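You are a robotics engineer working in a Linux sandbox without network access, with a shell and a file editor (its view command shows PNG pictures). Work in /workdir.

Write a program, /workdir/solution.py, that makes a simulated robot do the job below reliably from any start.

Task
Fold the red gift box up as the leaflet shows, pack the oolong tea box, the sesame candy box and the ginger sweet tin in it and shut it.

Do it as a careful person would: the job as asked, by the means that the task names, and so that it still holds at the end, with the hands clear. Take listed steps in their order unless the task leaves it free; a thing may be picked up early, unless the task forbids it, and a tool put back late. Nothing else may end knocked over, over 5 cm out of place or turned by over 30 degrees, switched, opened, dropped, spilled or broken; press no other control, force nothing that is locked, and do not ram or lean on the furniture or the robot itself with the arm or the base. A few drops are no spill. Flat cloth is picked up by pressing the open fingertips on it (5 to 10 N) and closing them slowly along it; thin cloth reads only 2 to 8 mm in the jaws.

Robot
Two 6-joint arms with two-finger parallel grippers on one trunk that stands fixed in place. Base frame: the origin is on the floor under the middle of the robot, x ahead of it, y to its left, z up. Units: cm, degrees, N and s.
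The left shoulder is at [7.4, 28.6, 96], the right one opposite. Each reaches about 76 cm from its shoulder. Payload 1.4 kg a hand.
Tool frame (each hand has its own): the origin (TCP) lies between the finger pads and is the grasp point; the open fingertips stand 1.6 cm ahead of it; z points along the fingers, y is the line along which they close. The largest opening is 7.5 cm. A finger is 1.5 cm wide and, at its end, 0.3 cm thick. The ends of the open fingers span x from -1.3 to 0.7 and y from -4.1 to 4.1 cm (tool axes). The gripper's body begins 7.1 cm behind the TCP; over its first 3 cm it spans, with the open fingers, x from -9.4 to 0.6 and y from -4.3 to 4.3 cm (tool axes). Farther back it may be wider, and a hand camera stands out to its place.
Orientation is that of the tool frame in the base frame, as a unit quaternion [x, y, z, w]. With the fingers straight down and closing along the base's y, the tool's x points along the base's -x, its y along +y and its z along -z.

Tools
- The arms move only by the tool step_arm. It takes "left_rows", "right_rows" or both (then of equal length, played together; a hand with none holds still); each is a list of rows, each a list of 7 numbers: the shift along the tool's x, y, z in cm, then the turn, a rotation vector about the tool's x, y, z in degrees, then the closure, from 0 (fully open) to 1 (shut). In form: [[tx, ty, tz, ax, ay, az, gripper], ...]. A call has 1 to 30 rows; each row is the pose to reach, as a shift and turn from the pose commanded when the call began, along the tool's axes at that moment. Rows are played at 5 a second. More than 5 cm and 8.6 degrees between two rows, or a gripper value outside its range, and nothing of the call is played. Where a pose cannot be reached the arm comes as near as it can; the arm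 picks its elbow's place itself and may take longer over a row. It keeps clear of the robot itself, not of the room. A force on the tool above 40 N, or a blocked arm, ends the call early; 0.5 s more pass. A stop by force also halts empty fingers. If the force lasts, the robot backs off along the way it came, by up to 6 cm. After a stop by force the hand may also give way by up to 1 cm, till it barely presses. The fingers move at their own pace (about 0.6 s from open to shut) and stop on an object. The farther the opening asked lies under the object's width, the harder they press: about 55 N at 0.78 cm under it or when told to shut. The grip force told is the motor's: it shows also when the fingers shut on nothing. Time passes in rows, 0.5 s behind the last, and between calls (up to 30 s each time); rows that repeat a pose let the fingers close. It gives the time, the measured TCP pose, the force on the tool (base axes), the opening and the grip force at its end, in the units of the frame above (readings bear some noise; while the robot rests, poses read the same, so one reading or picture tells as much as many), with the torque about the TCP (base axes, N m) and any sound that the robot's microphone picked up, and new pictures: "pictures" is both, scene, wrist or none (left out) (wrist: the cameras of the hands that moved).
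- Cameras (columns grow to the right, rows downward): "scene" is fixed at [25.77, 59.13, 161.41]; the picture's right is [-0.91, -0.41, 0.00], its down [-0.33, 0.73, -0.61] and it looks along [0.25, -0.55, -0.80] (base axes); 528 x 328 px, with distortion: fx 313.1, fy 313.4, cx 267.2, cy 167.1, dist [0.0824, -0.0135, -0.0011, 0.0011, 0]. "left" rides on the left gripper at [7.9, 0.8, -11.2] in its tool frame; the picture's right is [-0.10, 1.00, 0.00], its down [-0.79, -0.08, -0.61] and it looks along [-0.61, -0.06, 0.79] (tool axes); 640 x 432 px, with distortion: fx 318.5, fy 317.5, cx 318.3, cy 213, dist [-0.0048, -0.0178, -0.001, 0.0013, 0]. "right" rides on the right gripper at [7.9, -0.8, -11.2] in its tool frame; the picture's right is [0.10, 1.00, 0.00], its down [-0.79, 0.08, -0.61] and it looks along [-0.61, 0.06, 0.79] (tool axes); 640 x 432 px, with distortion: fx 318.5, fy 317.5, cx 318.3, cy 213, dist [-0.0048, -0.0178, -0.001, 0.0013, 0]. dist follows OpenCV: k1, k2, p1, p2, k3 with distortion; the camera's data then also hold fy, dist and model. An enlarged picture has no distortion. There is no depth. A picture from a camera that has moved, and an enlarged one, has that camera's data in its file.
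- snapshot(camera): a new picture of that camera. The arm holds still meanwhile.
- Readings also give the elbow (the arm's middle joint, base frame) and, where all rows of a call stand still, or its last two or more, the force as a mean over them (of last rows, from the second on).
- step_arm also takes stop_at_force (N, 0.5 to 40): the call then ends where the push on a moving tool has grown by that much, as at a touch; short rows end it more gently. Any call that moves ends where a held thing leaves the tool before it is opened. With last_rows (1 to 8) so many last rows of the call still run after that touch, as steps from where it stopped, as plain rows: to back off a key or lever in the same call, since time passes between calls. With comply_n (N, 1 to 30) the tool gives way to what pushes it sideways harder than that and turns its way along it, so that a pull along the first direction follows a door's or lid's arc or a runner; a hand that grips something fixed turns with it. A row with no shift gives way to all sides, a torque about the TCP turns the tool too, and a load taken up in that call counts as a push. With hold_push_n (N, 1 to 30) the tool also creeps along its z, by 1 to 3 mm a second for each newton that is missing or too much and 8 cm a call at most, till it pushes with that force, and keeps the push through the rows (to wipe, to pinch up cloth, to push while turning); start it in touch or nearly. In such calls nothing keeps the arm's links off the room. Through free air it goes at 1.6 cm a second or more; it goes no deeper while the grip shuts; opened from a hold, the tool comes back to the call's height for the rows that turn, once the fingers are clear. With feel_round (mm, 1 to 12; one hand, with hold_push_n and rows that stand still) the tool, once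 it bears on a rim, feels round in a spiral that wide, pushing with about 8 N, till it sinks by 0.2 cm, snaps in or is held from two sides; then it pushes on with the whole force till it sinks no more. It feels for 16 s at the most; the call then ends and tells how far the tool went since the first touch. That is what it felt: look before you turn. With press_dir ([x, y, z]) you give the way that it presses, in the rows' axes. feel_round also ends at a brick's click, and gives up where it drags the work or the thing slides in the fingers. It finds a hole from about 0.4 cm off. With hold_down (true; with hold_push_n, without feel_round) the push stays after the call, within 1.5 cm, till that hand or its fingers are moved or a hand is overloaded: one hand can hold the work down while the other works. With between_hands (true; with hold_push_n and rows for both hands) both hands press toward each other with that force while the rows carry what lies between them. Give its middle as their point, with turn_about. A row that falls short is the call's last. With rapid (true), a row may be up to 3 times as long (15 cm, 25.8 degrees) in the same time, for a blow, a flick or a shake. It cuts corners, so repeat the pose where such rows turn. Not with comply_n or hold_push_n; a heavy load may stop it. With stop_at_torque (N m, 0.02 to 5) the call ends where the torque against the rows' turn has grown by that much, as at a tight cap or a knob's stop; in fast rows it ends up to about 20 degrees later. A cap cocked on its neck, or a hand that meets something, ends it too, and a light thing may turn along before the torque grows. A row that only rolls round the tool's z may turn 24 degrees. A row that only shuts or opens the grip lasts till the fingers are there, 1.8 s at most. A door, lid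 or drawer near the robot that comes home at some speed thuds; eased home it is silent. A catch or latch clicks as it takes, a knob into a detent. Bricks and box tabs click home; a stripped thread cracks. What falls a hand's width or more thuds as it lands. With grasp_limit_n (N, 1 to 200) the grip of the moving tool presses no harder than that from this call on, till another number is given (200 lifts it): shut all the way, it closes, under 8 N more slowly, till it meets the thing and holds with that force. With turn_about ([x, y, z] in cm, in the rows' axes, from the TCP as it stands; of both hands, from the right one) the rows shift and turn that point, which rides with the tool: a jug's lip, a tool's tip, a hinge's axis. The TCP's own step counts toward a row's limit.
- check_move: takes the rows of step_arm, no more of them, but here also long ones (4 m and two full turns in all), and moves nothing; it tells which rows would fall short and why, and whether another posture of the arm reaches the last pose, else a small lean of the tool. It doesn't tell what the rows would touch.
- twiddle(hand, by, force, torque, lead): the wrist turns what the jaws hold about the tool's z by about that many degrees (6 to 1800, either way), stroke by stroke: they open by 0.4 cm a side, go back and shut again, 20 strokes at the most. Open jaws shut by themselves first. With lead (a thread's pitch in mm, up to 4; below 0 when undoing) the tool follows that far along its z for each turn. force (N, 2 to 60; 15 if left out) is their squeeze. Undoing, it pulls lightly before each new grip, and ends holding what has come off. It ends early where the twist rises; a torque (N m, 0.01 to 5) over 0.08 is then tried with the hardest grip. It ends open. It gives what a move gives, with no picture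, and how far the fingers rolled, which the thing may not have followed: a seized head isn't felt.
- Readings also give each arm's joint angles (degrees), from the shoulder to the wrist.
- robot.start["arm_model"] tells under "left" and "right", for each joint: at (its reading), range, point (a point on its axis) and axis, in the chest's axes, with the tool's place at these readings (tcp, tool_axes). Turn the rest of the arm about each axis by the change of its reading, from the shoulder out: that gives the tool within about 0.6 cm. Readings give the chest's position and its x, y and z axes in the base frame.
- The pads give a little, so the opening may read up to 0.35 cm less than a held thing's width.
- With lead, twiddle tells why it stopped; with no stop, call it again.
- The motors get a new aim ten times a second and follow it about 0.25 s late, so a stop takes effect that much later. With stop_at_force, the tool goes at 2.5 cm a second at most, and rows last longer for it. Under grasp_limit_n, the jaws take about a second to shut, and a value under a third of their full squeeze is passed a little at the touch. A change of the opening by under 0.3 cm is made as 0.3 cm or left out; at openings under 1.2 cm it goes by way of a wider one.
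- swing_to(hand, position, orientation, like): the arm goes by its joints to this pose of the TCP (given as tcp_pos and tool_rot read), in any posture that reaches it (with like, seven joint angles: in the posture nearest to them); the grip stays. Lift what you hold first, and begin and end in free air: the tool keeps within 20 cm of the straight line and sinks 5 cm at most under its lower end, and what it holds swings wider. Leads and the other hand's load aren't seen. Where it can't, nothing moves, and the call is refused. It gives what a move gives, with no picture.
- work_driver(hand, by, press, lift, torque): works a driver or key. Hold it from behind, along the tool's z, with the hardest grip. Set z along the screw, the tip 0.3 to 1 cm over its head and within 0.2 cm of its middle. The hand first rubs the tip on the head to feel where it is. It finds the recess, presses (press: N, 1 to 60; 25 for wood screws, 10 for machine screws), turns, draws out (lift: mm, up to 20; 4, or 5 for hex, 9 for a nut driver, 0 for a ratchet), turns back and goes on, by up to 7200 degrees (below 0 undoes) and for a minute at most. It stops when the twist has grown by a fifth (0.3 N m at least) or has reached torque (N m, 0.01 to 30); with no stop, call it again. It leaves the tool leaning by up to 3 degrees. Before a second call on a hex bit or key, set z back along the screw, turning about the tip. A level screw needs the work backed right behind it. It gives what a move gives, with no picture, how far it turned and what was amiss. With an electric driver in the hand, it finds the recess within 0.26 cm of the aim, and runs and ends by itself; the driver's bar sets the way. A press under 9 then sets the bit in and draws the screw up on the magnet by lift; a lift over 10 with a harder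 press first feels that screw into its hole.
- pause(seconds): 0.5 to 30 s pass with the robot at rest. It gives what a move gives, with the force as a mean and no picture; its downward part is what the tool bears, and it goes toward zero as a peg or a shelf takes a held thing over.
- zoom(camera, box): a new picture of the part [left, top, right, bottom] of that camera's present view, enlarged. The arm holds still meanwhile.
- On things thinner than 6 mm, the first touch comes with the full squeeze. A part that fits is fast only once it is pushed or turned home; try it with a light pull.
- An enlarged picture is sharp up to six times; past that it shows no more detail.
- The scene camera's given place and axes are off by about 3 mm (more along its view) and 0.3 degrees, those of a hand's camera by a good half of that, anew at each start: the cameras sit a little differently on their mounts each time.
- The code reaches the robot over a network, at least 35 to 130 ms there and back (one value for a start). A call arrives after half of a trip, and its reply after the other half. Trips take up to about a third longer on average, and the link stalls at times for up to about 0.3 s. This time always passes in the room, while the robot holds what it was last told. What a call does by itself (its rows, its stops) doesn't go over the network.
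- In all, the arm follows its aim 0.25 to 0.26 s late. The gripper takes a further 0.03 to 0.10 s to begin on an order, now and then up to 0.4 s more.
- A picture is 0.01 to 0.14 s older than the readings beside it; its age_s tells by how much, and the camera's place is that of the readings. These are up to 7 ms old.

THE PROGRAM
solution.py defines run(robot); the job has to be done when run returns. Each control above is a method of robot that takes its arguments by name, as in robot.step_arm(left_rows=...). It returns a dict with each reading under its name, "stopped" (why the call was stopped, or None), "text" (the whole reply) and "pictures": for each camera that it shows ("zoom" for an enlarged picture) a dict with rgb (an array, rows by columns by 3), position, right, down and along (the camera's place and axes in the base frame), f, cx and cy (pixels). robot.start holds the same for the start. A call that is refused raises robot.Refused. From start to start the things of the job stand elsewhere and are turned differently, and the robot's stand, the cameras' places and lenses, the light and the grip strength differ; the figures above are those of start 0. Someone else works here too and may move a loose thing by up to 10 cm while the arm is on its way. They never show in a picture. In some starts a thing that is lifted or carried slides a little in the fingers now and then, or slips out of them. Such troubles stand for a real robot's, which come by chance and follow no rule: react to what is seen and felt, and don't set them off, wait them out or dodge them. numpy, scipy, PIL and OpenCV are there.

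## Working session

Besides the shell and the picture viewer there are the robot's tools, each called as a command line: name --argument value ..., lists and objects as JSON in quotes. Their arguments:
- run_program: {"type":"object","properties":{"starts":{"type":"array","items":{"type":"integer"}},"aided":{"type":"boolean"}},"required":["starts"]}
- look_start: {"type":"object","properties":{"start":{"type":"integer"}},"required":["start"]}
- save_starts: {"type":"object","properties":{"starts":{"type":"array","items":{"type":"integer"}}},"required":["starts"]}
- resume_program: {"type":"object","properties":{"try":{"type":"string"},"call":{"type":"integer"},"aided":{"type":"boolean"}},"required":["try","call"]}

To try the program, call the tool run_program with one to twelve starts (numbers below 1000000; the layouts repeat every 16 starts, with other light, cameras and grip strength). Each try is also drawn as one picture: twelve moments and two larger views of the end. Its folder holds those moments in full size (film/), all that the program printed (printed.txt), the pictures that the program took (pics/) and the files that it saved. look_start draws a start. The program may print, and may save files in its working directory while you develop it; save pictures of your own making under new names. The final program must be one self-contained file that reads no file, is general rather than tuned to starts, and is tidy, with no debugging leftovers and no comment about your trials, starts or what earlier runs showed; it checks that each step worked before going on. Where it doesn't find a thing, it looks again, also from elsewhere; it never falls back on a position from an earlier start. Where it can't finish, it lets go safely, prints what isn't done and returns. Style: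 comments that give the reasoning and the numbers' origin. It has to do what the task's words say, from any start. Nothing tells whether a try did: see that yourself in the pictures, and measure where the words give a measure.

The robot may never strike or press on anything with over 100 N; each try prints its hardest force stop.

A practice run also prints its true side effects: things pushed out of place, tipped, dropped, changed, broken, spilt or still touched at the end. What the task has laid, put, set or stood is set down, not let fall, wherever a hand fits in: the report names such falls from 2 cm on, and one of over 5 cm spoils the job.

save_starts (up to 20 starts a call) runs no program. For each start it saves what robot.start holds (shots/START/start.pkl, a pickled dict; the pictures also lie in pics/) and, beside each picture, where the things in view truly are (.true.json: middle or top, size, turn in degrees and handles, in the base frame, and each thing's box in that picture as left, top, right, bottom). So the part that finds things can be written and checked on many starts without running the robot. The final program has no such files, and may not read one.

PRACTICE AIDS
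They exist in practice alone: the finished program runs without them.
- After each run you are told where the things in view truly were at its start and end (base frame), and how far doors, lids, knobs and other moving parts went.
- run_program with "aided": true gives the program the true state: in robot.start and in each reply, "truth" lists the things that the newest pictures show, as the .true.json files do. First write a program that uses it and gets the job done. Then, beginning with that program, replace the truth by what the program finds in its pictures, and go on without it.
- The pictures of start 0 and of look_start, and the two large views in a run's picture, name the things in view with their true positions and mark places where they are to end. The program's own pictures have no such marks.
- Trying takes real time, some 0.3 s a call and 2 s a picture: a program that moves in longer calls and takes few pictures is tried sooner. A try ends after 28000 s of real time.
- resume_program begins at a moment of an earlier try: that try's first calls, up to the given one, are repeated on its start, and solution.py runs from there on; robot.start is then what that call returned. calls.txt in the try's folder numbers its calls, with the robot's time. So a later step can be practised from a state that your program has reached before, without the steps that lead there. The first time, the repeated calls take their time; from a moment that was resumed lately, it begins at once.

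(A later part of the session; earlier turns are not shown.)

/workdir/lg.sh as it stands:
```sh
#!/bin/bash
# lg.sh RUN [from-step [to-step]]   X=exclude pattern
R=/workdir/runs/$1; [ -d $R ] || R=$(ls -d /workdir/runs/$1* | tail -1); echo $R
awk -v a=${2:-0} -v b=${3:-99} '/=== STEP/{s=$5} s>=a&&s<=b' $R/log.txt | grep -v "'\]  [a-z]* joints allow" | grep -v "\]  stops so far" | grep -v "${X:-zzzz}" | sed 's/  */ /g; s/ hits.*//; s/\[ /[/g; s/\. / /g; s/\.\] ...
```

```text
truly, at the end (base frame, cm): red gift box middle [49.8, 10.9, 74.1], turned -92.0 degrees; oolong tea box middle [53.2, 12.3, 75.4], turned 89.0 degrees; red gift box inside top [50.2, 10.8, 74.3], turned -92.0 degrees; sesame candy box middle [46.0, 13.5, 75.2], turned 88.0 degrees; ginger sweet tin middle [46.5, 5.5, 75.2], turned 127.0 degrees; gift tray middle [44.6, -31.5, 74.7], turned 6.0 degrees; red gift box left lid wing middle [50.6, 19.8, 84.5], turned to 94.7 degrees (shut 90.0, open 0.0); red gift box left wall top middle [50.2, 20.9, 81.0], turned to 83.8 degrees (shut 90.0, open 0.0); red gift box tuck flap middle [45.6, 11.0, 90.0], turned to 69.9 degrees (shut 90.0, open 0.0); red gift box left outer wall middle [50.2, 21.2, 77.6], turned to 89.6 degrees (shut 90.0, open 0.0); red gift box left inner wall middle [50.2, 20.5, 77.7], turned to 95.6 degrees (shut 90.0, open 0.0); red gift box front wall middle [43.4, 11.1, 77.5], turned to 89.8 degrees (shut 90.0, open 0.0); red gift box lid middle [52.3, 10.8, 85.9], turned to 36.0 degrees (shut 90.0, open 0.0); red gift box right lid wing middle [49.9, 1.9, 84.5], turned to 94.8 degrees (shut 90.0, open 0.0); red gift box right wall top middle [49.4, 0.9, 81.0], turned to 89.4 degrees (shut 90.0, open 0.0); red gift box right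 outer wall middle [49.4, 0.5, 77.6], turned to 89.6 degrees (shut 90.0, open 0.0)
truly, parts that move: red gift box front wall turns from 90 (shut) to 0 (open) degrees: 0 at the start, 0 to 144.2 on the way, 89.8 at the end; red gift box right front ear turns from 90 (shut) to 0 (open) degrees: -0 at the start, -21.6 to 153.9 on the way, 89.6 at the end; red gift box right outer wall turns from 90 (shut) to 0 (open) degrees: 0 at the start, 0 to 90.5 on the way, 89.6 at the end; red gift box left front ear turns from 90 (shut) to 0 (open) degrees: -0 at the start, -21.6 to 147.2 on the way, 89.6 at the end; red gift box right wall top turns from 90 (shut) to 0 (open) degrees: 0 at the start, -0.1 to 99.4 on the way, 89.4 at the end; red gift box right inner wall turns from 90 (shut) to 0 (open) degrees: 0 at the start, 0 to 109.3 on the way, 90 at the end; red gift box left outer wall turns from 90 (shut) to 0 (open) degrees: 0 at the start, 0 to 90.5 on the way, 89.6 at the end; red gift box back wall turns from 90 (shut) to 0 (open) degrees: -0 at the start, -0 to 161.2 on the way, 91.1 at the end
Giving up: the lid does not stay shut. Not done: shut the lid.

start 70: the program ran to its end; ended at 1351 s after 805 calls; force stops 0; side effects: none; picture: runs/085_start70/film.png
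truly, at the start (base frame, cm): red gift box middle [37.0, 29.0, 74.1], turned -52.0 degrees; oolong tea box middle [58.6, -10.9, 75.5], turned 132.0 degrees; red gift box inside top [37.3, 29.2, 74.3], turned -52.0 degrees; sesame candy box middle [52.9, -16.0, 75.3], turned 132.0 degrees; ginger sweet tin middle [47.1, -21.2, 75.3], turned 132.0 degrees; red gift box front wall middle [29.3, 22.9, 74.1], turned to 0.0 degrees (shut 90.0, open 0.0); red gift box right front ear middle [37.4, 12.9, 74.1], turned to -0.0 degrees (shut 90.0, open 0.0); red gift box right outer wall middle [45.5, 18.2, 74.1], turned to 0.0 degrees (shut 90.0, open 0.0); red gift box left front ear middle [21.4, 33.1, 74.1], turned to -0.0 degrees (shut 90.0, open 0.0); red gift box right wall top middle [47.8, 15.2, 74.1], turned to 0.0 degrees (shut 90.0, open 0.0); red gift box back wall middle [44.7, 35.0, 74.1], turned to -0.0 degrees (shut 90.0, open 0.0); red gift box left outer wall middle [28.4, 39.8, 74.1], turned to 0.0 degrees (shut 90.0, open 0.0); red gift box right back ear middle [52.5, 24.9, 74.1], turned to 0.0 degrees (shut 90.0, open 0.0); red gift box right inner wall middle [50.1, 12.4, 74.1], turned to 0.0 degrees (shut 90.0, open 0.0); red gift box left wall top middle [26.1, 42.7, 74.1], turned to 0.0 degrees (shut 90.0, open 0.0); red gift box left back ear middle [36.6, 45.1, 74.1], turned to 0.0 degrees (shut 90.0, open 0.0)
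truly, at the end (base frame, cm): red gift box middle [39.6, 10.8, 74.1], turned -122.0 degrees; oolong tea box middle [58.6, -10.9, 75.5], turned 132.0 degrees; red gift box inside top [40.0, 10.6, 74.3], turned -122.0 degrees; sesame candy box middle [52.9, -16.0, 75.3], turned 132.0 degrees; ginger sweet tin middle [47.1, -21.2, 75.3], turned 132.0 degrees; red gift box left wall top middle [44.9, 19.3, 81.0], turned to 89.0 degrees (shut 90.0, open 0.0); red gift box left outer wall middle [45.0, 19.6, 77.6], turned to 89.6 degrees (shut 90.0, open 0.0); red gift box left inner wall middle [44.7, 19.0, 77.6], turned to 90.4 degrees (shut 90.0, open 0.0); red gift box front wall middle [34.2, 14.1, 77.5], turned to 90.1 degrees (shut 90.0, open 0.0); red gift box right lid wing middle [40.7, -3.7, 86.9], turned to -0.5 degrees (shut 90.0, open 0.0); red gift box left lid wing middle [53.0, 16.3, 86.9], turned to 0.2 degrees (shut 90.0, open 0.0); gift tray middle [52.9, -16.0, 74.7], turned 132.0 degrees; red gift box tuck flap middle [47.1, 6.1, 95.3], turned to 51.9 degrees (shut 90.0, open 0.0); red gift box lid middle [46.8, 6.3, 86.9], turned to -19.4 degrees (shut 90.0, open 0.0); red gift box back wall middle [45.0, 7.4, 77.6], turned to 90.3 degrees (shut 90.0, open 0.0); red gift box right wall top middle [34.4, 2.2, 81.0], turned to 82.0 degrees (shut 90.0, open 0.0)
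truly, parts that move: red gift box front wall turns from 90 (shut) to 0 (open) degrees: 0 at the start, -0.1 to 147.2 on the way, 90.1 at the end; red gift box right front ear turns from 90 (shut) to 0 (open) degrees: -0 at the start, -28.5 to 155.8 on the way, 89.6 at the end; red gift box right outer wall turns from 90 (shut) to 0 (open) degrees: 0 at the start, 0 to 90.5 on the way, 89.6 at the end; red gift box left front ear turns from 90 (shut) to 0 (open) degrees: -0 at the start, -28.5 to 148 on the way, 89.6 at the end; red gift box right wall top turns from 90 (shut) to 0 (open) degrees: 0 at the start, -0.1 to 83.6 on the way, 82 at the end; red gift box back wall turns from 90 (shut) to 0 (open) degrees: -0 at the start, -0 to 161 on the way, 90.3 at the end; red gift box left outer wall turns from 90 (shut) to 0 (open) degrees: 0 at the start, 0 to 90.5 on the way, 89.6 at the end; red gift box right back ear turns from 90 (shut) to 0 (open) degrees: 0 at the start, -74.6 to 156.1 on the way, 89.6 at the end
Giving up: the oolong tea box cannot be brought into the box. Not done: pack the oolong tea box; pack the sesame candy box; pack the ginger sweet tin; fold the lid's left wing; fold the lid's right wing; shut the lid.

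start 71: the program ran to its end; ended at 1420 s after 840 calls; force stops 1, the hardest at 68 N; side effects: none; picture: runs/085_start71/film.png
truly, at the start (base frame, cm): red gift box middle [42.9, 9.0, 74.1], turned -133.0 degrees; oolong tea box middle [44.4, -20.3, 75.5], turned 133.0 degrees; red gift box inside top [43.1, 8.8, 74.3], turned -133.0 degrees; sesame candy box middle [38.8, -25.5, 75.3], turned 133.0 degrees; ginger sweet tin middle [33.2, -30.9, 75.3], turned 133.0 degrees; red gift box right front ear middle [27.0, 6.2, 74.1], turned to -0.0 degrees (shut 90.0, open 0.0); red gift box right outer wall middle [33.5, -1.0, 74.1], turned to 0.0 degrees (shut 90.0, open 0.0); red gift box right wall top middle [30.9, -3.8, 74.1], turned to 0.0 degrees (shut 90.0, open 0.0); red gift box right inner wall middle [28.4, -6.4, 74.1], turned to 0.0 degrees (shut 90.0, open 0.0); red gift box front wall middle [35.7, 15.7, 74.1], turned to 0.0 degrees (shut 90.0, open 0.0); red gift box right back ear middle [41.1, -7.0, 74.1], turned to 0.0 degrees (shut 90.0, open 0.0); gift tray middle [38.8, -25.5, 74.7], turned 133.0 degrees; red gift box back wall middle [50.0, 2.3, 74.1], turned to -0.0 degrees (shut 90.0, open 0.0); red gift box left front ear middle [44.6, 25.0, 74.1], turned to -0.0 degrees (shut 90.0, open 0.0); red gift box right lid wing middle [49.1, -12.9, 74.1], turned to 0.0 degrees (shut 90.0, open 0.0); red gift box left outer wall middle [52.2, 19.1, 74.1], turned to 0.0 degrees (shut 90.0, open 0.0)
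truly, at the end (base frame, cm): red gift box middle [41.4, 12.6, 74.1], turned -124.0 degrees; oolong tea box middle [45.0, 12.1, 75.4], turned -124.0 degrees; red gift box inside top [41.8, 12.3, 74.3], turned -124.0 degrees; sesame candy box middle [40.1, 16.4, 75.2], turned -123.0 degrees; ginger sweet tin middle [34.6, -31.4, 75.3], turned 124.0 degrees; gift tray middle [41.1, -27.0, 74.7], turned 124.0 degrees; red gift box left front ear middle [44.0, 22.9, 77.5], turned to 89.6 degrees (shut 90.0, open 0.0); red gift box left wall top middle [47.0, 20.9, 81.0], turned to 80.6 degrees (shut 90.0, open 0.0); red gift box front wall middle [36.1, 16.1, 77.5], turned to 89.4 degrees (shut 90.0, open 0.0); red gift box left outer wall middle [47.1, 21.2, 77.6], turned to 89.7 degrees (shut 90.0, open 0.0); red gift box left inner wall middle [46.8, 20.6, 77.7], turned to 98.7 degrees (shut 90.0, open 0.0); red gift box right lid wing middle [41.5, -1.6, 87.1], turned to -0.0 degrees (shut 90.0, open 0.0); red gift box left lid wing middle [54.5, 18.0, 87.1], turned to 0.0 degrees (shut 90.0, open 0.0); red gift box tuck flap middle [47.3, 8.7, 95.2], turned to 58.3 degrees (shut 90.0, open 0.0); red gift box lid middle [48.0, 8.2, 87.0], turned to -11.8 degrees (shut 90.0, open 0.0); red gift box right front ear middle [32.9, 6.2, 77.5], turned to 89.6 degrees (shut 90.0, open 0.0)
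truly, parts that move: red gift box right front ear turns from 90 (shut) to 0 (open) degrees: -0 at the start, -20.7 to 162.7 on the way, 89.6 at the end; red gift box right outer wall turns from 90 (shut) to 0 (open) degrees: 0 at the start, 0 to 90.5 on the way, 89.6 at the end; red gift box right wall top turns from 90 (shut) to 0 (open) degrees: 0 at the start, 0 to 90.5 on the way, 88.8 at the end; red gift box right inner wall turns from 90 (shut) to 0 (open) degrees: 0 at the start, 0 to 138.1 on the way, 90.6 at the end; red gift box front wall turns from 90 (shut) to 0 (open) degrees: 0 at the start, 0 to 143.9 on the way, 89.4 at the end; red gift box right back ear turns from 90 (shut) to 0 (open) degrees: 0 at the start, -68.7 to 158.9 on the way, 89.6 at the end; red gift box back wall turns from 90 (shut) to 0 (open) degrees: -0 at the start, -0 to 159.4 on the way, 89.1 at the end; red gift box left front ear turns from 90 (shut) to 0 (open) degrees: -0 at the start, -20.7 to 158.6 on the way, 89.6 at the end
Giving up: the ginger sweet tin cannot be brought into the box. Not done: pack the ginger sweet tin; fold the lid's left wing; fold the lid's right wing; shut the lid.

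start 72: the program ran to its end; ended at 1642 s after 1194 calls; force stops 0; side effects: none; picture: runs/085_start72/film.png
truly, at the start (base frame, cm): red gift box middle [33.4, 21.9, 74.1], turned -66.0 degrees; oolong tea box middle [46.5, -15.9, 75.5], turned 104.0 degrees; red gift box inside top [33.8, 22.1, 74.3], turned -66.0 degrees; sesame candy box middle [39.2, -17.7, 75.3], turned 104.0 degrees; ginger sweet tin middle [31.6, -19.6, 75.3], turned 104.0 degrees; red gift box back wall middle [42.4, 25.9, 74.1], turned to -0.0 degrees (shut 90.0, open 0.0); red gift box front wall middle [24.4, 18.0, 74.1], turned to 0.0 degrees (shut 90.0, open 0.0); red gift box right outer wall middle [38.9, 9.3, 74.1], turned to 0.0 degrees (shut 90.0, open 0.0); gift tray middle [39.2, -17.7, 74.7], turned 104.0 degrees; red gift box left outer wall middle [27.8, 34.5, 74.1], turned to 0.0 degrees (shut 90.0, open 0.0); red gift box right back ear middle [47.4, 14.0, 74.1], turned to 0.0 degrees (shut 90.0, open 0.0); red gift box right front ear middle [29.7, 6.2, 74.1], turned to -0.0 degrees (shut 90.0, open 0.0); red gift box right wall top middle [40.4, 5.9, 74.1], turned to 0.0 degrees (shut 90.0, open 0.0); red gift box left back ear middle [37.1, 37.6, 74.1], turned to 0.0 degrees (shut 90.0, open 0.0); red gift box left front ear middle [19.4, 29.8, 74.1], turned to -0.0 degrees (shut 90.0, open 0.0); red gift box left wall top middle [26.3, 37.9, 74.1], turned to 0.0 degrees (shut 90.0, open 0.0)
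truly, at the end (base frame, cm): red gift box middle [52.8, 10.8, 74.1], turned -89.0 degrees; oolong tea box middle [56.0, 11.8, 75.4], turned 94.0 degrees; red gift box inside top [53.2, 10.8, 74.3], turned -89.0 degrees; sesame candy box middle [49.4, 13.4, 75.2], turned 91.0 degrees; ginger sweet tin middle [50.5, 4.3, 75.2], turned -105.0 degrees; gift tray middle [40.2, -17.4, 74.7], turned 104.0 degrees; red gift box left lid wing middle [52.8, 20.1, 84.0], turned to 88.3 degrees (shut 90.0, open 0.0); red gift box left front ear middle [49.0, 20.8, 77.4], turned to 89.6 degrees (shut 90.0, open 0.0); red gift box left wall top middle [52.5, 20.9, 81.0], turned to 87.3 degrees (shut 90.0, open 0.0); red gift box tuck flap middle [47.9, 10.7, 89.8], turned to 58.6 degrees (shut 90.0, open 0.0); red gift box left outer wall middle [52.5, 21.2, 77.6], turned to 89.6 degrees (shut 90.0, open 0.0); red gift box left inner wall middle [52.5, 20.5, 77.6], turned to 92.0 degrees (shut 90.0, open 0.0); red gift box front wall middle [46.4, 10.7, 77.5], turned to 89.5 degrees (shut 90.0, open 0.0); red gift box lid middle [55.0, 10.9, 85.7], turned to 40.5 degrees (shut 90.0, open 0.0); red gift box right lid wing middle [53.3, 1.7, 84.0], turned to 91.7 degrees (shut 90.0, open 0.0); red gift box right wall top middle [53.0, 0.8, 81.0], turned to 89.2 degrees (shut 90.0, open 0.0)
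truly, parts that move: red gift box back wall turns from 90 (shut) to 0 (open) degrees: -0 at the start, -0 to 161.6 on the way, 90.6 at the end; red gift box front wall turns from 90 (shut) to 0 (open) degrees: 0 at the start, -0.1 to 144.1 on the way, 89.5 at the end; red gift box right outer wall turns from 90 (shut) to 0 (open) degrees: 0 at the start, 0 to 90.4 on the way, 89.6 at the end; red gift box left outer wall turns from 90 (shut) to 0 (open) degrees: 0 at the start, 0 to 90.4 on the way, 89.6 at the end; red gift box right back ear turns from 90 (shut) to 0 (open) degrees: 0 at the start, -76.2 to 153.9 on the way, 89.6 at the end; red gift box right front ear turns from 90 (shut) to 0 (open) degrees: -0 at the start, -21.1 to 158.8 on the way, 89.6 at the end; red gift box right wall top turns from 90 (shut) to 0 (open) degrees: 0 at the start, -0.4 to 99.4 on the way, 89.2 at the end; red gift box left back ear turns from 90 (shut) to 0 (open) degrees: 0 at the start, -76.2 to 157 on the way, 89.6 at the end
Giving up: the lid does not stay shut. Not done: shut the lid.

start 73: the program ran to its end; ended at 1390 s after 864 calls; force stops 0; side effects: none; picture: runs/085_start73/film.png
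truly, at the start (base frame, cm): red gift box middle [43.3, 26.1, 74.1], turned -74.0 degrees; oolong tea box middle [45.5, -22.7, 75.5], turned 48.0 degrees; red gift box inside top [43.7, 26.2, 74.3], turned -74.0 degrees; sesame candy box middle [39.8, -17.7, 75.3], turned 48.0 degrees; ginger sweet tin middle [34.0, -12.5, 75.3], turned 48.0 degrees; red gift box right front ear middle [37.5, 11.1, 74.1], turned to -0.0 degrees (shut 90.0, open 0.0); red gift box front wall middle [33.9, 23.5, 74.1], turned to 0.0 degrees (shut 90.0, open 0.0); red gift box right outer wall middle [47.0, 12.9, 74.1], turned to 0.0 degrees (shut 90.0, open 0.0); red gift box right wall top middle [48.0, 9.3, 74.1], turned to 0.0 degrees (shut 90.0, open 0.0); red gift box right inner wall middle [49.0, 5.7, 74.1], turned to 0.0 degrees (shut 90.0, open 0.0); red gift box left front ear middle [30.5, 35.9, 74.1], turned to -0.0 degrees (shut 90.0, open 0.0); red gift box right back ear middle [56.1, 16.3, 74.1], turned to 0.0 degrees (shut 90.0, open 0.0); red gift box back wall middle [52.7, 28.7, 74.1], turned to -0.0 degrees (shut 90.0, open 0.0); red gift box left outer wall middle [39.6, 39.3, 74.1], turned to 0.0 degrees (shut 90.0, open 0.0); gift tray middle [39.8, -17.7, 74.7], turned 48.0 degrees; red gift box left wall top middle [38.6, 42.9, 74.1], turned to 0.0 degrees (shut 90.0, open 0.0)
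truly, at the end (base frame, cm): red gift box middle [41.4, 13.4, 74.1], turned -119.0 degrees; oolong tea box middle [45.3, 13.3, 75.4], turned 62.0 degrees; red gift box inside top [41.7, 13.2, 74.3], turned -119.0 degrees; sesame candy box middle [39.9, 16.8, 75.2], turned 61.0 degrees; ginger sweet tin middle [33.5, -9.9, 75.3], turned 43.0 degrees; red gift box left front ear middle [43.2, 23.9, 77.4], turned to 89.6 degrees (shut 90.0, open 0.0); red gift box left wall top middle [46.2, 22.2, 81.0], turned to 82.2 degrees (shut 90.0, open 0.0); gift tray middle [39.3, -15.1, 74.7], turned 41.0 degrees; red gift box left outer wall middle [46.4, 22.5, 77.6], turned to 89.6 degrees (shut 90.0, open 0.0); red gift box left inner wall middle [46.1, 21.9, 77.7], turned to 97.2 degrees (shut 90.0, open 0.0); red gift box front wall middle [35.8, 16.5, 77.5], turned to 89.9 degrees (shut 90.0, open 0.0); red gift box left lid wing middle [54.1, 19.8, 87.1], turned to -0.0 degrees (shut 90.0, open 0.0); red gift box left back ear middle [49.3, 20.5, 77.4], turned to 89.6 degrees (shut 90.0, open 0.0); red gift box tuck flap middle [47.8, 9.9, 95.1], turned to 62.5 degrees (shut 90.0, open 0.0); red gift box right lid wing middle [42.6, -0.7, 87.1], turned to 1.4 degrees (shut 90.0, open 0.0); red gift box lid middle [48.4, 9.5, 87.0], turned to -14.5 degrees (shut 90.0, open 0.0)
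truly, parts that move: red gift box right front ear turns from 90 (shut) to 0 (open) degrees: -0 at the start, -14.4 to 155.6 on the way, 89.6 at the end; red gift box front wall turns from 90 (shut) to 0 (open) degrees: 0 at the start, -0.1 to 141.9 on the way, 89.9 at the end; red gift box right outer wall turns from 90 (shut) to 0 (open) degrees: 0 at the start, 0 to 90.7 on the way, 89.6 at the end; red gift box right wall top turns from 90 (shut) to 0 (open) degrees: 0 at the start, -1.5 to 98.9 on the way, 89.2 at the end; red gift box right inner wall turns from 90 (shut) to 0 (open) degrees: 0 at the start, 0 to 111.2 on the way, 90.2 at the end; red gift box left front ear turns from 90 (shut) to 0 (open) degrees: -0 at the start, -14.4 to 147.6 on the way, 89.6 at the end; red gift box right back ear turns from 90 (shut) to 0 (open) degrees: 0 at the start, -69.8 to 153.8 on the way, 89.6 at the end; red gift box back wall turns from 90 (shut) to 0 (open) degrees: -0 at the start, -0 to 159.6 on the way, 89.8 at the end
Giving up: the ginger sweet tin cannot be brought into the box. Not done: pack the ginger sweet tin; fold the lid's left wing; fold the lid's right wing; shut the lid.

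start 74: the program ran to its end; ended at 1452 s after 931 calls; force stops 4, the hardest at 55 N; side effects: none; picture: runs/085_start74/film.png
truly, at the start (base frame, cm): red gift box middle [39.4, 20.8, 74.1], turned -57.0 degrees; oolong tea box middle [33.8, -34.1, 75.5], turned 5.0 degrees; red gift box inside top [39.7, 21.0, 74.3], turned -57.0 degrees; sesame candy box middle [33.1, -26.5, 75.3], turned 5.0 degrees; ginger sweet tin middle [32.5, -18.8, 75.3], turned 5.0 degrees; gift tray middle [33.1, -26.5, 74.7], turned 5.0 degrees; red gift box front wall middle [31.2, 15.5, 74.1], turned to 0.0 degrees (shut 90.0, open 0.0); red gift box right front ear middle [38.3, 4.7, 74.1], turned to -0.0 degrees (shut 90.0, open 0.0); red gift box left front ear middle [24.2, 26.3, 74.1], turned to -0.0 degrees (shut 90.0, open 0.0); red gift box right outer wall middle [46.8, 9.3, 74.1], turned to 0.0 degrees (shut 90.0, open 0.0); red gift box left outer wall middle [31.9, 32.3, 74.1], turned to 0.0 degrees (shut 90.0, open 0.0); red gift box right wall top middle [48.9, 6.1, 74.1], turned to 0.0 degrees (shut 90.0, open 0.0); red gift box back wall middle [47.6, 26.1, 74.1], turned to -0.0 degrees (shut 90.0, open 0.0); red gift box left wall top middle [29.8, 35.5, 74.1], turned to 0.0 degrees (shut 90.0, open 0.0); red gift box right inner wall middle [50.9, 3.1, 74.1], turned to 0.0 degrees (shut 90.0, open 0.0); red gift box right back ear middle [54.5, 15.3, 74.1], turned to 0.0 degrees (shut 90.0, open 0.0)
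truly, at the end (base frame, cm): red gift box middle [41.5, 12.1, 74.1], turned -121.0 degrees; oolong tea box middle [45.2, 11.4, 75.4], turned 63.0 degrees; red gift box inside top [41.8, 11.9, 74.3], turned -121.0 degrees; sesame candy box middle [39.9, 16.1, 75.2], turned 60.0 degrees; ginger sweet tin middle [37.1, 9.2, 76.1], turned 122.0 degrees; gift tray middle [36.4, -24.0, 74.7], turned 3.0 degrees; red gift box left front ear middle [43.6, 22.5, 77.4], turned to 89.6 degrees (shut 90.0, open 0.0); red gift box left wall top middle [46.6, 20.7, 81.0], turned to 89.9 degrees (shut 90.0, open 0.0); red gift box left outer wall middle [46.8, 21.0, 77.6], turned to 89.6 degrees (shut 90.0, open 0.0); red gift box left inner wall middle [46.4, 20.4, 77.6], turned to 89.5 degrees (shut 90.0, open 0.0); red gift box front wall middle [36.0, 15.4, 77.5], turned to 90.0 degrees (shut 90.0, open 0.0); red gift box right lid wing middle [42.3, -2.1, 87.1], turned to -0.9 degrees (shut 90.0, open 0.0); red gift box left lid wing middle [54.4, 18.1, 87.1], turned to 0.0 degrees (shut 90.0, open 0.0); red gift box left back ear middle [49.7, 18.9, 77.5], turned to 89.6 degrees (shut 90.0, open 0.0); red gift box tuck flap middle [47.4, 8.6, 94.8], turned to 68.5 degrees (shut 90.0, open 0.0); red gift box lid middle [48.3, 8.0, 87.0], turned to -12.5 degrees (shut 90.0, open 0.0)
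truly, parts that move: red gift box front wall turns from 90 (shut) to 0 (open) degrees: 0 at the start, -0.1 to 144 on the way, 90 at the end; red gift box right front ear turns from 90 (shut) to 0 (open) degrees: -0 at the start, -21.1 to 155.3 on the way, 89.6 at the end; red gift box left front ear turns from 90 (shut) to 0 (open) degrees: -0 at the start, -21.1 to 148.4 on the way, 89.6 at the end; red gift box right outer wall turns from 90 (shut) to 0 (open) degrees: 0 at the start, -2.4 to 90.5 on the way, 89.6 at the end; red gift box left outer wall turns from 90 (shut) to 0 (open) degrees: 0 at the start, 0 to 90.4 on the way, 89.6 at the end; red gift box right wall top turns from 90 (shut) to 0 (open) degrees: 0 at the start, -0.1 to 98.8 on the way, 92.5 at the end; red gift box back wall turns from 90 (shut) to 0 (open) degrees: -0 at the start, -0 to 160.8 on the way, 89.1 at the end; red gift box left wall top turns from 90 (shut) to 0 (open) degrees: 0 at the start, 0 to 98.5 on the way, 89.9 at the end
Giving up: the ginger sweet tin is nowhere to be seen. Not done: pack the ginger sweet tin; fold the lid's left wing; fold the lid's right wing; shut the lid.

start 75: the program ran to its end; ended at 278 s after 281 calls; force stops 0; side effects: none; picture: runs/085_start75/film.png
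truly, at the start (base frame, cm): red gift box middle [44.5, 5.3, 74.1], turned -53.0 degrees; oolong tea box middle [63.7, -29.4, 75.5], turned 87.0 degrees; red gift box inside top [44.8, 5.5, 74.3], turned -53.0 degrees; sesame candy box middle [56.1, -29.0, 75.3], turned 87.0 degrees; ginger sweet tin middle [48.3, -28.6, 75.3], turned 87.0 degrees; red gift box left front ear middle [29.0, 9.9, 74.1], turned to -0.0 degrees (shut 90.0, open 0.0); red gift box front wall middle [36.6, -0.5, 74.1], turned to 0.0 degrees (shut 90.0, open 0.0); red gift box left outer wall middle [36.3, 16.3, 74.1], turned to 0.0 degrees (shut 90.0, open 0.0); red gift box left wall top middle [34.1, 19.3, 74.1], turned to 0.0 degrees (shut 90.0, open 0.0); red gift box left inner wall middle [31.9, 22.3, 74.1], turned to 0.0 degrees (shut 90.0, open 0.0); red gift box left back ear middle [44.6, 21.4, 74.1], turned to 0.0 degrees (shut 90.0, open 0.0); red gift box right front ear middle [44.4, -10.8, 74.1], turned to -0.0 degrees (shut 90.0, open 0.0); red gift box back wall middle [52.4, 11.1, 74.1], turned to -0.0 degrees (shut 90.0, open 0.0); red gift box right outer wall middle [52.7, -5.8, 74.1], turned to 0.0 degrees (shut 90.0, open 0.0); red gift box right wall top middle [54.9, -8.8, 74.1], turned to 0.0 degrees (shut 90.0, open 0.0); red gift box left lid wing middle [53.2, 26.3, 74.1], turned to 0.0 degrees (shut 90.0, open 0.0)
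truly, at the end (base frame, cm): red gift box middle [49.2, 12.1, 74.2], turned -15.0 degrees; oolong tea box middle [63.7, -29.4, 75.5], turned 87.0 degrees; red gift box inside top [49.3, 12.5, 74.3], turned -15.0 degrees; sesame candy box middle [56.1, -29.0, 75.3], turned 87.0 degrees; ginger sweet tin middle [48.3, -28.6, 75.3], turned 87.0 degrees; red gift box left lid wing middle [43.0, 34.0, 74.2], turned to 0.0 degrees (shut 90.0, open 0.0); red gift box left back ear middle [39.3, 24.8, 74.2], turned to 0.0 degrees (shut 90.0, open 0.0); red gift box left inner wall middle [28.8, 17.6, 74.2], turned to 0.0 degrees (shut 90.0, open 0.0); red gift box left wall top middle [32.4, 16.7, 74.2], turned to 0.0 degrees (shut 90.0, open 0.0); red gift box left outer wall middle [36.0, 15.7, 74.2], turned to 0.0 degrees (shut 90.0, open 0.0); red gift box lid middle [54.3, 30.8, 74.2], turned to 0.0 degrees (shut 90.0, open 0.0); gift tray middle [56.1, -29.0, 74.7], turned 87.0 degrees; red gift box tuck flap middle [56.8, 39.8, 74.2], turned to 0.0 degrees (shut 90.0, open 0.0); red gift box back wall middle [51.8, 21.5, 74.1], turned to 0.0 degrees (shut 90.0, open 0.0); red gift box left front ear middle [34.3, 6.1, 74.2], turned to 0.0 degrees (shut 90.0, open 0.0); red gift box right lid wing middle [65.7, 27.8, 74.2], turned to 0.0 degrees (shut 90.0, open 0.0)
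truly, parts that move: red gift box left front ear turns from 90 (shut) to 0 (open) degrees: -0 at the start, -0 to -0 on the way, 0 at the end; red gift box front wall turns from 90 (shut) to 0 (open) degrees: 0 at the start, 0 to 0 on the way, -0 at the end; red gift box left outer wall turns from 90 (shut) to 0 (open) degrees: 0 at the start, 0 to 0 on the way, 0 at the end; red gift box left wall top turns from 90 (shut) to 0 (open) degrees: 0 at the start, 0 to 0 on the way, 0 at the end; red gift box left inner wall turns from 90 (shut) to 0 (open) degrees: 0 at the start, 0 to 0 on the way, 0 at the end; red gift box left back ear turns from 90 (shut) to 0 (open) degrees: 0 at the start, 0 to 0.1 on the way, 0 at the end; red gift box right front ear turns from 90 (shut) to 0 (open) degrees: -0 at the start, -0 to -0 on the way, 0 at the end; red gift box back wall turns from 90 (shut) to 0 (open) degrees: -0 at the start, -0 to -0 on the way, 0 at the end
Giving up: the blank does not follow the fingers. Not done: lay the blank out; raise the front wall; raise the back wall; fold the ears in on the right; lock the side wall on the right; fold the ears in on the left; lock the side wall on the left; fold the lid's tuck flap; set the box ready for packing; pack the oolong tea box; pack the sesame candy box; pack the ginger sweet tin; fold the lid's left wing; fold the lid's right wing; shut the lid.
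```

```bash
cd /workdir
W=170 N=70 ./lg.sh 085_start68 14 14
```

```text
/workdir/runs/085_start68
962  === STEP 14 shut real 3134
962  place shut:2155 [41 11 -92]
963  go carry:1329 l tip [-2.7 -7.5 3.6] goal [-2.5 -8.1 4 ] F [-1.9 2.8 1.9] w 0.21 g 51
964  go press:1334 l tip [-3.6 -6.1 3.3] goal [-3.3 -6.4 3.9] F [0.1 -0.1 12.8] w 0.21 g 51
965  see hold:1369 [41.7 10.9 -92.1] err [-0 -0.1 -0.4]
966  go release:1344 l tip [-3.6 -6.6 3.5] goal [-3.4 -7.1 3.9] F [-0.3 3.2 3.1] w 0.21 g 51
967  go release:1344 l tip [-3.7 -6.9 3.6] goal [-3.4 -7.2 3.9] F [0.8 3.8 3.1] w 0.21 g 51
968  go release:1346 l tip [-3.6 -7.1 3.6] goal [-3.4 -7.2 3.9] F [-0.4 3 1.6] w 0.21 g 51
969  go release:1347 l tip [-3.6 -7.2 3.6] goal [-3.4 -7.2 3.9] F [-0 0.9 -0.8] w 4.47 g 0
970  go release:1348 l tip [-3.6 -7.9 10.5] goal [-3.4 -7.7 11 ] F [0.2 1.8 -0.9] w 4.47 g 0
971  go let_go:1355 l tip [-26.7 -10.6 20.1] goal [-27.5 -10.9 20 ] F [0.1 -0.8 1.4] w 4.47 g 0
972  go close_lid:2127 l tip [0.2 12.5 25.4] goal [-0.5 12.5 25.2] F [0.3 1.2 1.3] w 7.46 g 0
975  Rwalltop=89 Lwalltop=89 Llidwing=92 lid=-11 tuckflap=51 Rlidwing=93 tilt 0 true tip [1.2 13.2 25.4] z [44 26 -86] y [0 96 30] n28
978  see close_lid:2127 [41.1 10.9 -92.3] err [-0.1 -0.1 -0.6]
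979  go close_lid:2128 l tip [0.2 11.1 23.6] goal [-0 11.2 23.9] F [0.9 3.9 1.6] w 7.46 g 0
982  Rwalltop=89 Lwalltop=89 Llidwing=92 lid=-11 tuckflap=51 Rlidwing=93 tilt 0 true tip [0.8 11.3 23.5] z [43 25 -87] y [2 96 28] n50
983  go close_lid:2130 l tip [0.1 10 23 ] goal [0 10.5 23.3] F [1 4.5 2.2] w 7.46 g 0
984  go close_lid:2130 l tip [-0 8.5 21.9] goal [0 9.6 22.5] F [0.6 0.1 1.8] w 7.46 g 0
987  Rwalltop=89 Lwalltop=89 Llidwing=92 lid=-3 tuckflap=72 Rlidwing=93 tilt 0 true tip [0.1 8.7 22 ] z [45 19 -87] y [0 98 21] n48
988  go close_lid:2130 l tip [-0 8.2 21.2] goal [0 8.9 21.5] F [-1.3 0.9 3.4] w 7.46 g 0
989  go close_lid:2130 l tip [-0.2 8.5 20.2] goal [-0 8.1 20.2] F [-1 -2.7 4 ] w 7.46 g 0
992  Rwalltop=89 Lwalltop=89 Llidwing=92 lid=-4 tuckflap=98 Rlidwing=93 tilt 0 true tip [0.3 8.5 20.2] z [45 12 -89] y [-0 99 13] n47
993  go close_lid:2130 l tip [-0.2 8.4 19.6] goal [-0 7.4 19.4] F [-1.1 -4.6 3.8] w 7.46 g 0
994  go close_lid:2130 l tip [-0 8.1 19 ] goal [-0 7.1 18.8] F [0 -0.1 5.6] w 7.46 g 0
997  Rwalltop=89 Lwalltop=89 Llidwing=92 lid=-1 tuckflap=116 Rlidwing=93 tilt 0 true tip [0.8 8.1 18.9] z [45 4 -89] y [0 100 5] n58
998  go close_lid:2131 l tip [0 6 18.4] goal [-0 5.7 18.7] F [0.8 1.1 5.9] w 4.68 g 0
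1001  Rwalltop=89 Lwalltop=89 Llidwing=92 lid=2 tuckflap=124 Rlidwing=93 tilt 0 true tip [0.7 6 18.2] z [44 -0 -90] y [1 100 0] n47
1002  go close_lid:2133 l tip [-0.1 5 18.1] goal [0 4.9 18.3] F [-0.6 -4.7 2.8] w 4.37 g 1
1003  go close_lid:2133 l tip [-0 3.8 16.9] goal [-0 4.1 17.7] F [-0.9 -1.9 2.1] w 4.08 g 1
1006  Rwalltop=89 Lwalltop=89 Llidwing=92 lid=4 tuckflap=123 Rlidwing=93 tilt 0 true tip [0.5 3.8 16.8] z [43 -10 -89] y [1 99 -11] n42
1007  go close_lid:2133 l tip [-0.1 3.8 16.9] goal [0 3.4 17.1] F [0.2 -2.7 1.1] w 4.11 g 1
1008  go close_lid:2135 l tip [0 2.1 16.5] goal [-0 2.3 16.6] F [1 2.7 4.3] w 4.11 g 2
1011  Rwalltop=89 back=91 Lwalltop=89 Llidwing=92 lid=12 tuckflap=120 Rlidwing=93 tilt 0 true tip [0.5 2.2 16.3] z [44 -7 -89] y [1 100 -7] n40
1012  go close_lid:2135 l tip [0 1.1 16 ] goal [0 1.3 16.1] F [0.6 4.2 2.3] w 4.13 g 3
1013  go close_lid:2135 l tip [0 0.2 15.5] goal [-0 0.4 15.5] F [0.4 2.8 4.5] w 4.13 g 2
1016  Rwalltop=89 back=91 Lwalltop=89 Llidwing=92 lid=25 tuckflap=120 Rlidwing=93 tilt 0 true tip [0.5 0.3 15.2] z [44 11 -89] y [1 99 13] n43
1017  go close_lid:2135 l tip [0 -0.6 14.8] goal [0 -0.5 14.8] F [1 4 4.1] w 4.13 g 3
1018  go close_lid:2135 l tip [0 -1.3 14.1] goal [-0 -1.2 14 ] F [-0.7 1.1 3.1] w 4.13 g 3
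1021  Rwalltop=89 back=91 Lwalltop=89 Llidwing=92 lid=36 tuckflap=119 Rlidwing=93 tilt 0 true tip [0.5 -1.3 13.9] z [44 28 -85] y [0 95 32] n45
1022  go close_lid:2135 l tip [0 -2.3 13 ] goal [0 -1.9 13.1] F [0.8 1.4 4.7] w 4.13 g 2
1023  go close_lid:2135 l tip [0 -2.9 11.9] goal [0 -2.5 12.2] F [0.3 0.7 3.7] w 4.13 g 3
1026  Rwalltop=89 back=91 Lwalltop=89 Llidwing=92 lid=53 tuckflap=116 Rlidwing=93 tilt 0 true tip [0.9 -2.7 11.8] z [46 42 -78] y [1 88 47] n7
1027  go close_lid:2135 l tip [0 -3.3 11 ] goal [-0 -2.9 11.4] F [0.9 -0.2 3.1] w 4.13 g 3
1029  see close_lid:2136 [41.2 10.9 -92.1] err [-0 -0.1 -0.4] lid=62(59) tuckflap=97(115)
1030  go close_lid:2148 l tip [0.6 -2.5 12.2] goal [0.2 -3.7 11.2] F [0.1 0.8 -0.9] w 7.49 g 0
1033  Rwalltop=89 Lwalltop=89 Llidwing=92 lid=39 tuckflap=72 Rlidwing=93 tilt 0 true tip [1.4 -2.6 11.9] z [47 52 -71] y [-1 81 59] n33
1034  go close_lid:2149 l tip [0.5 -2.5 12.5] goal [0.3 -2.8 12.6] F [0.8 1.2 0.2] w 7.49 g 0
1035  go close_lid:2149 l tip [0.5 -2.5 12.5] goal [0.3 -2.8 12.6] F [1.2 0.9 0 ] w 7.49 g 0
1038  Rwalltop=89 Lwalltop=89 Llidwing=92 lid=38 tuckflap=72 Rlidwing=93 tilt 0 true tip [1.3 -2.6 12.2] z [47 53 -70] y [-1 80 60] n34
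1039  go close_lid:2149 l tip [-4.2 -8 20.5] goal [-4.2 -7.8 21.2] F [0.3 0.6 -2 ] w 7.49 g 0
1042  Rwalltop=89 Lwalltop=89 Llidwing=92 lid=30 tuckflap=72 Rlidwing=93 tilt 0 true tip [-4.2 -8.1 20.3] z [47 53 -71] y [0 80 60] n103
1044  see close_lid:2150 [41.3 10.9 -92.1] err [-0.1 -0.1 -0.4] lid=30(30) tuckflap=72(72)
1045  go close_lid:2127 l tip [0 -0.8 19.7] goal [-0.4 -0.8 20 ] F [-0.2 -3 -1 ] w 7.49 g 0
1048  Rwalltop=89 Lwalltop=89 Llidwing=92 lid=30 tuckflap=72 Rlidwing=93 tilt 0 true tip [0.7 -0.6 19.7] z [44 2 -90] y [1 100 3] n49
1050  see close_lid:2127 [41.3 10.9 -92.3] err [-0.1 -0.1 -0.6]
1051  go close_lid:2128 l tip [0.1 -0.2 18.1] goal [-0 -0.1 18.1] F [-0.9 -1.9 1 ] w 7.49 g 0
1052  go close_lid:2130 l tip [-0 -0.2 17 ] goal [0 0.1 17.2] F [0.5 -0.4 1.3] w 7.49 g 0
1055  Rwalltop=89 Lwalltop=89 Llidwing=92 lid=31 tuckflap=77 Rlidwing=93 tilt 0 true tip [0.6 -0.1 17 ] z [43 1 -90] y [1 100 2] n48
1056  go close_lid:2130 l tip [-0.1 -0.2 15.8] goal [0 0.2 16.5] F [0.5 -3.9 0.3] w 7.49 g 0
1057  go close_lid:2130 l tip [-0.2 0.7 15.4] goal [0 0.3 15.7] F [0.3 -4.2 0.3] w 7.49 g 0
1060  Rwalltop=89 Lwalltop=89 Llidwing=92 lid=32 tuckflap=94 Rlidwing=93 tilt 0 true tip [0.6 0.3 15.4] z [44 -7 -89] y [-2 100 -9] n43
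1061  go close_lid:2130 l tip [-0.1 1.3 14.8] goal [-0 0.4 15.1] F [0.1 -4.6 -0.4] w 7.49 g 0
1062  go close_lid:2130 l tip [-0 1.7 15.1] goal [-0 0.6 15.1] F [0.5 1.9 2.8] w 7.49 g 0
1065  Rwalltop=89 Lwalltop=89 Llidwing=92 lid=34 tuckflap=101 Rlidwing=93 tilt 0 true tip [0.8 0.3 15.2] z [45 1 -89] y [-2 100 -0] n36
1066  go close_lid:2130 l tip [-0 1.5 15.3] goal [0 0.8 15.1] F [1.1 3.3 2.3] w 7.49 g 0
1067  go close_lid:2131 l tip [-0 0.3 15.1] goal [-0 -0.6 15 ] F [0.4 1.6 1.5] w 4.73 g 1
1070  Rwalltop=89 Lwalltop=89 Llidwing=92 lid=36 tuckflap=96 Rlidwing=93 tilt 0 true tip [0.7 -1.7 15 ] z [45 9 -89] y [-3 100 9] n33
1071  go close_lid:2133 l tip [-0.3 -2.1 14 ] goal [0 -0.7 14.9] F [1.3 2.3 1 ] w 4.34 g 1
1074  Rwalltop=89 Lwalltop=89 Llidwing=92 lid=49 tuckflap=73 Rlidwing=93 tilt 0 true tip [0.6 -3.7 14 ] z [43 6 -90] y [-3 100 5] n48
1075  go close_lid:2133 l tip [-0.3 -2.3 14.1] goal [0 -0.8 14.8] F [0.4 1.9 0.9] w 4.03 g 0
```

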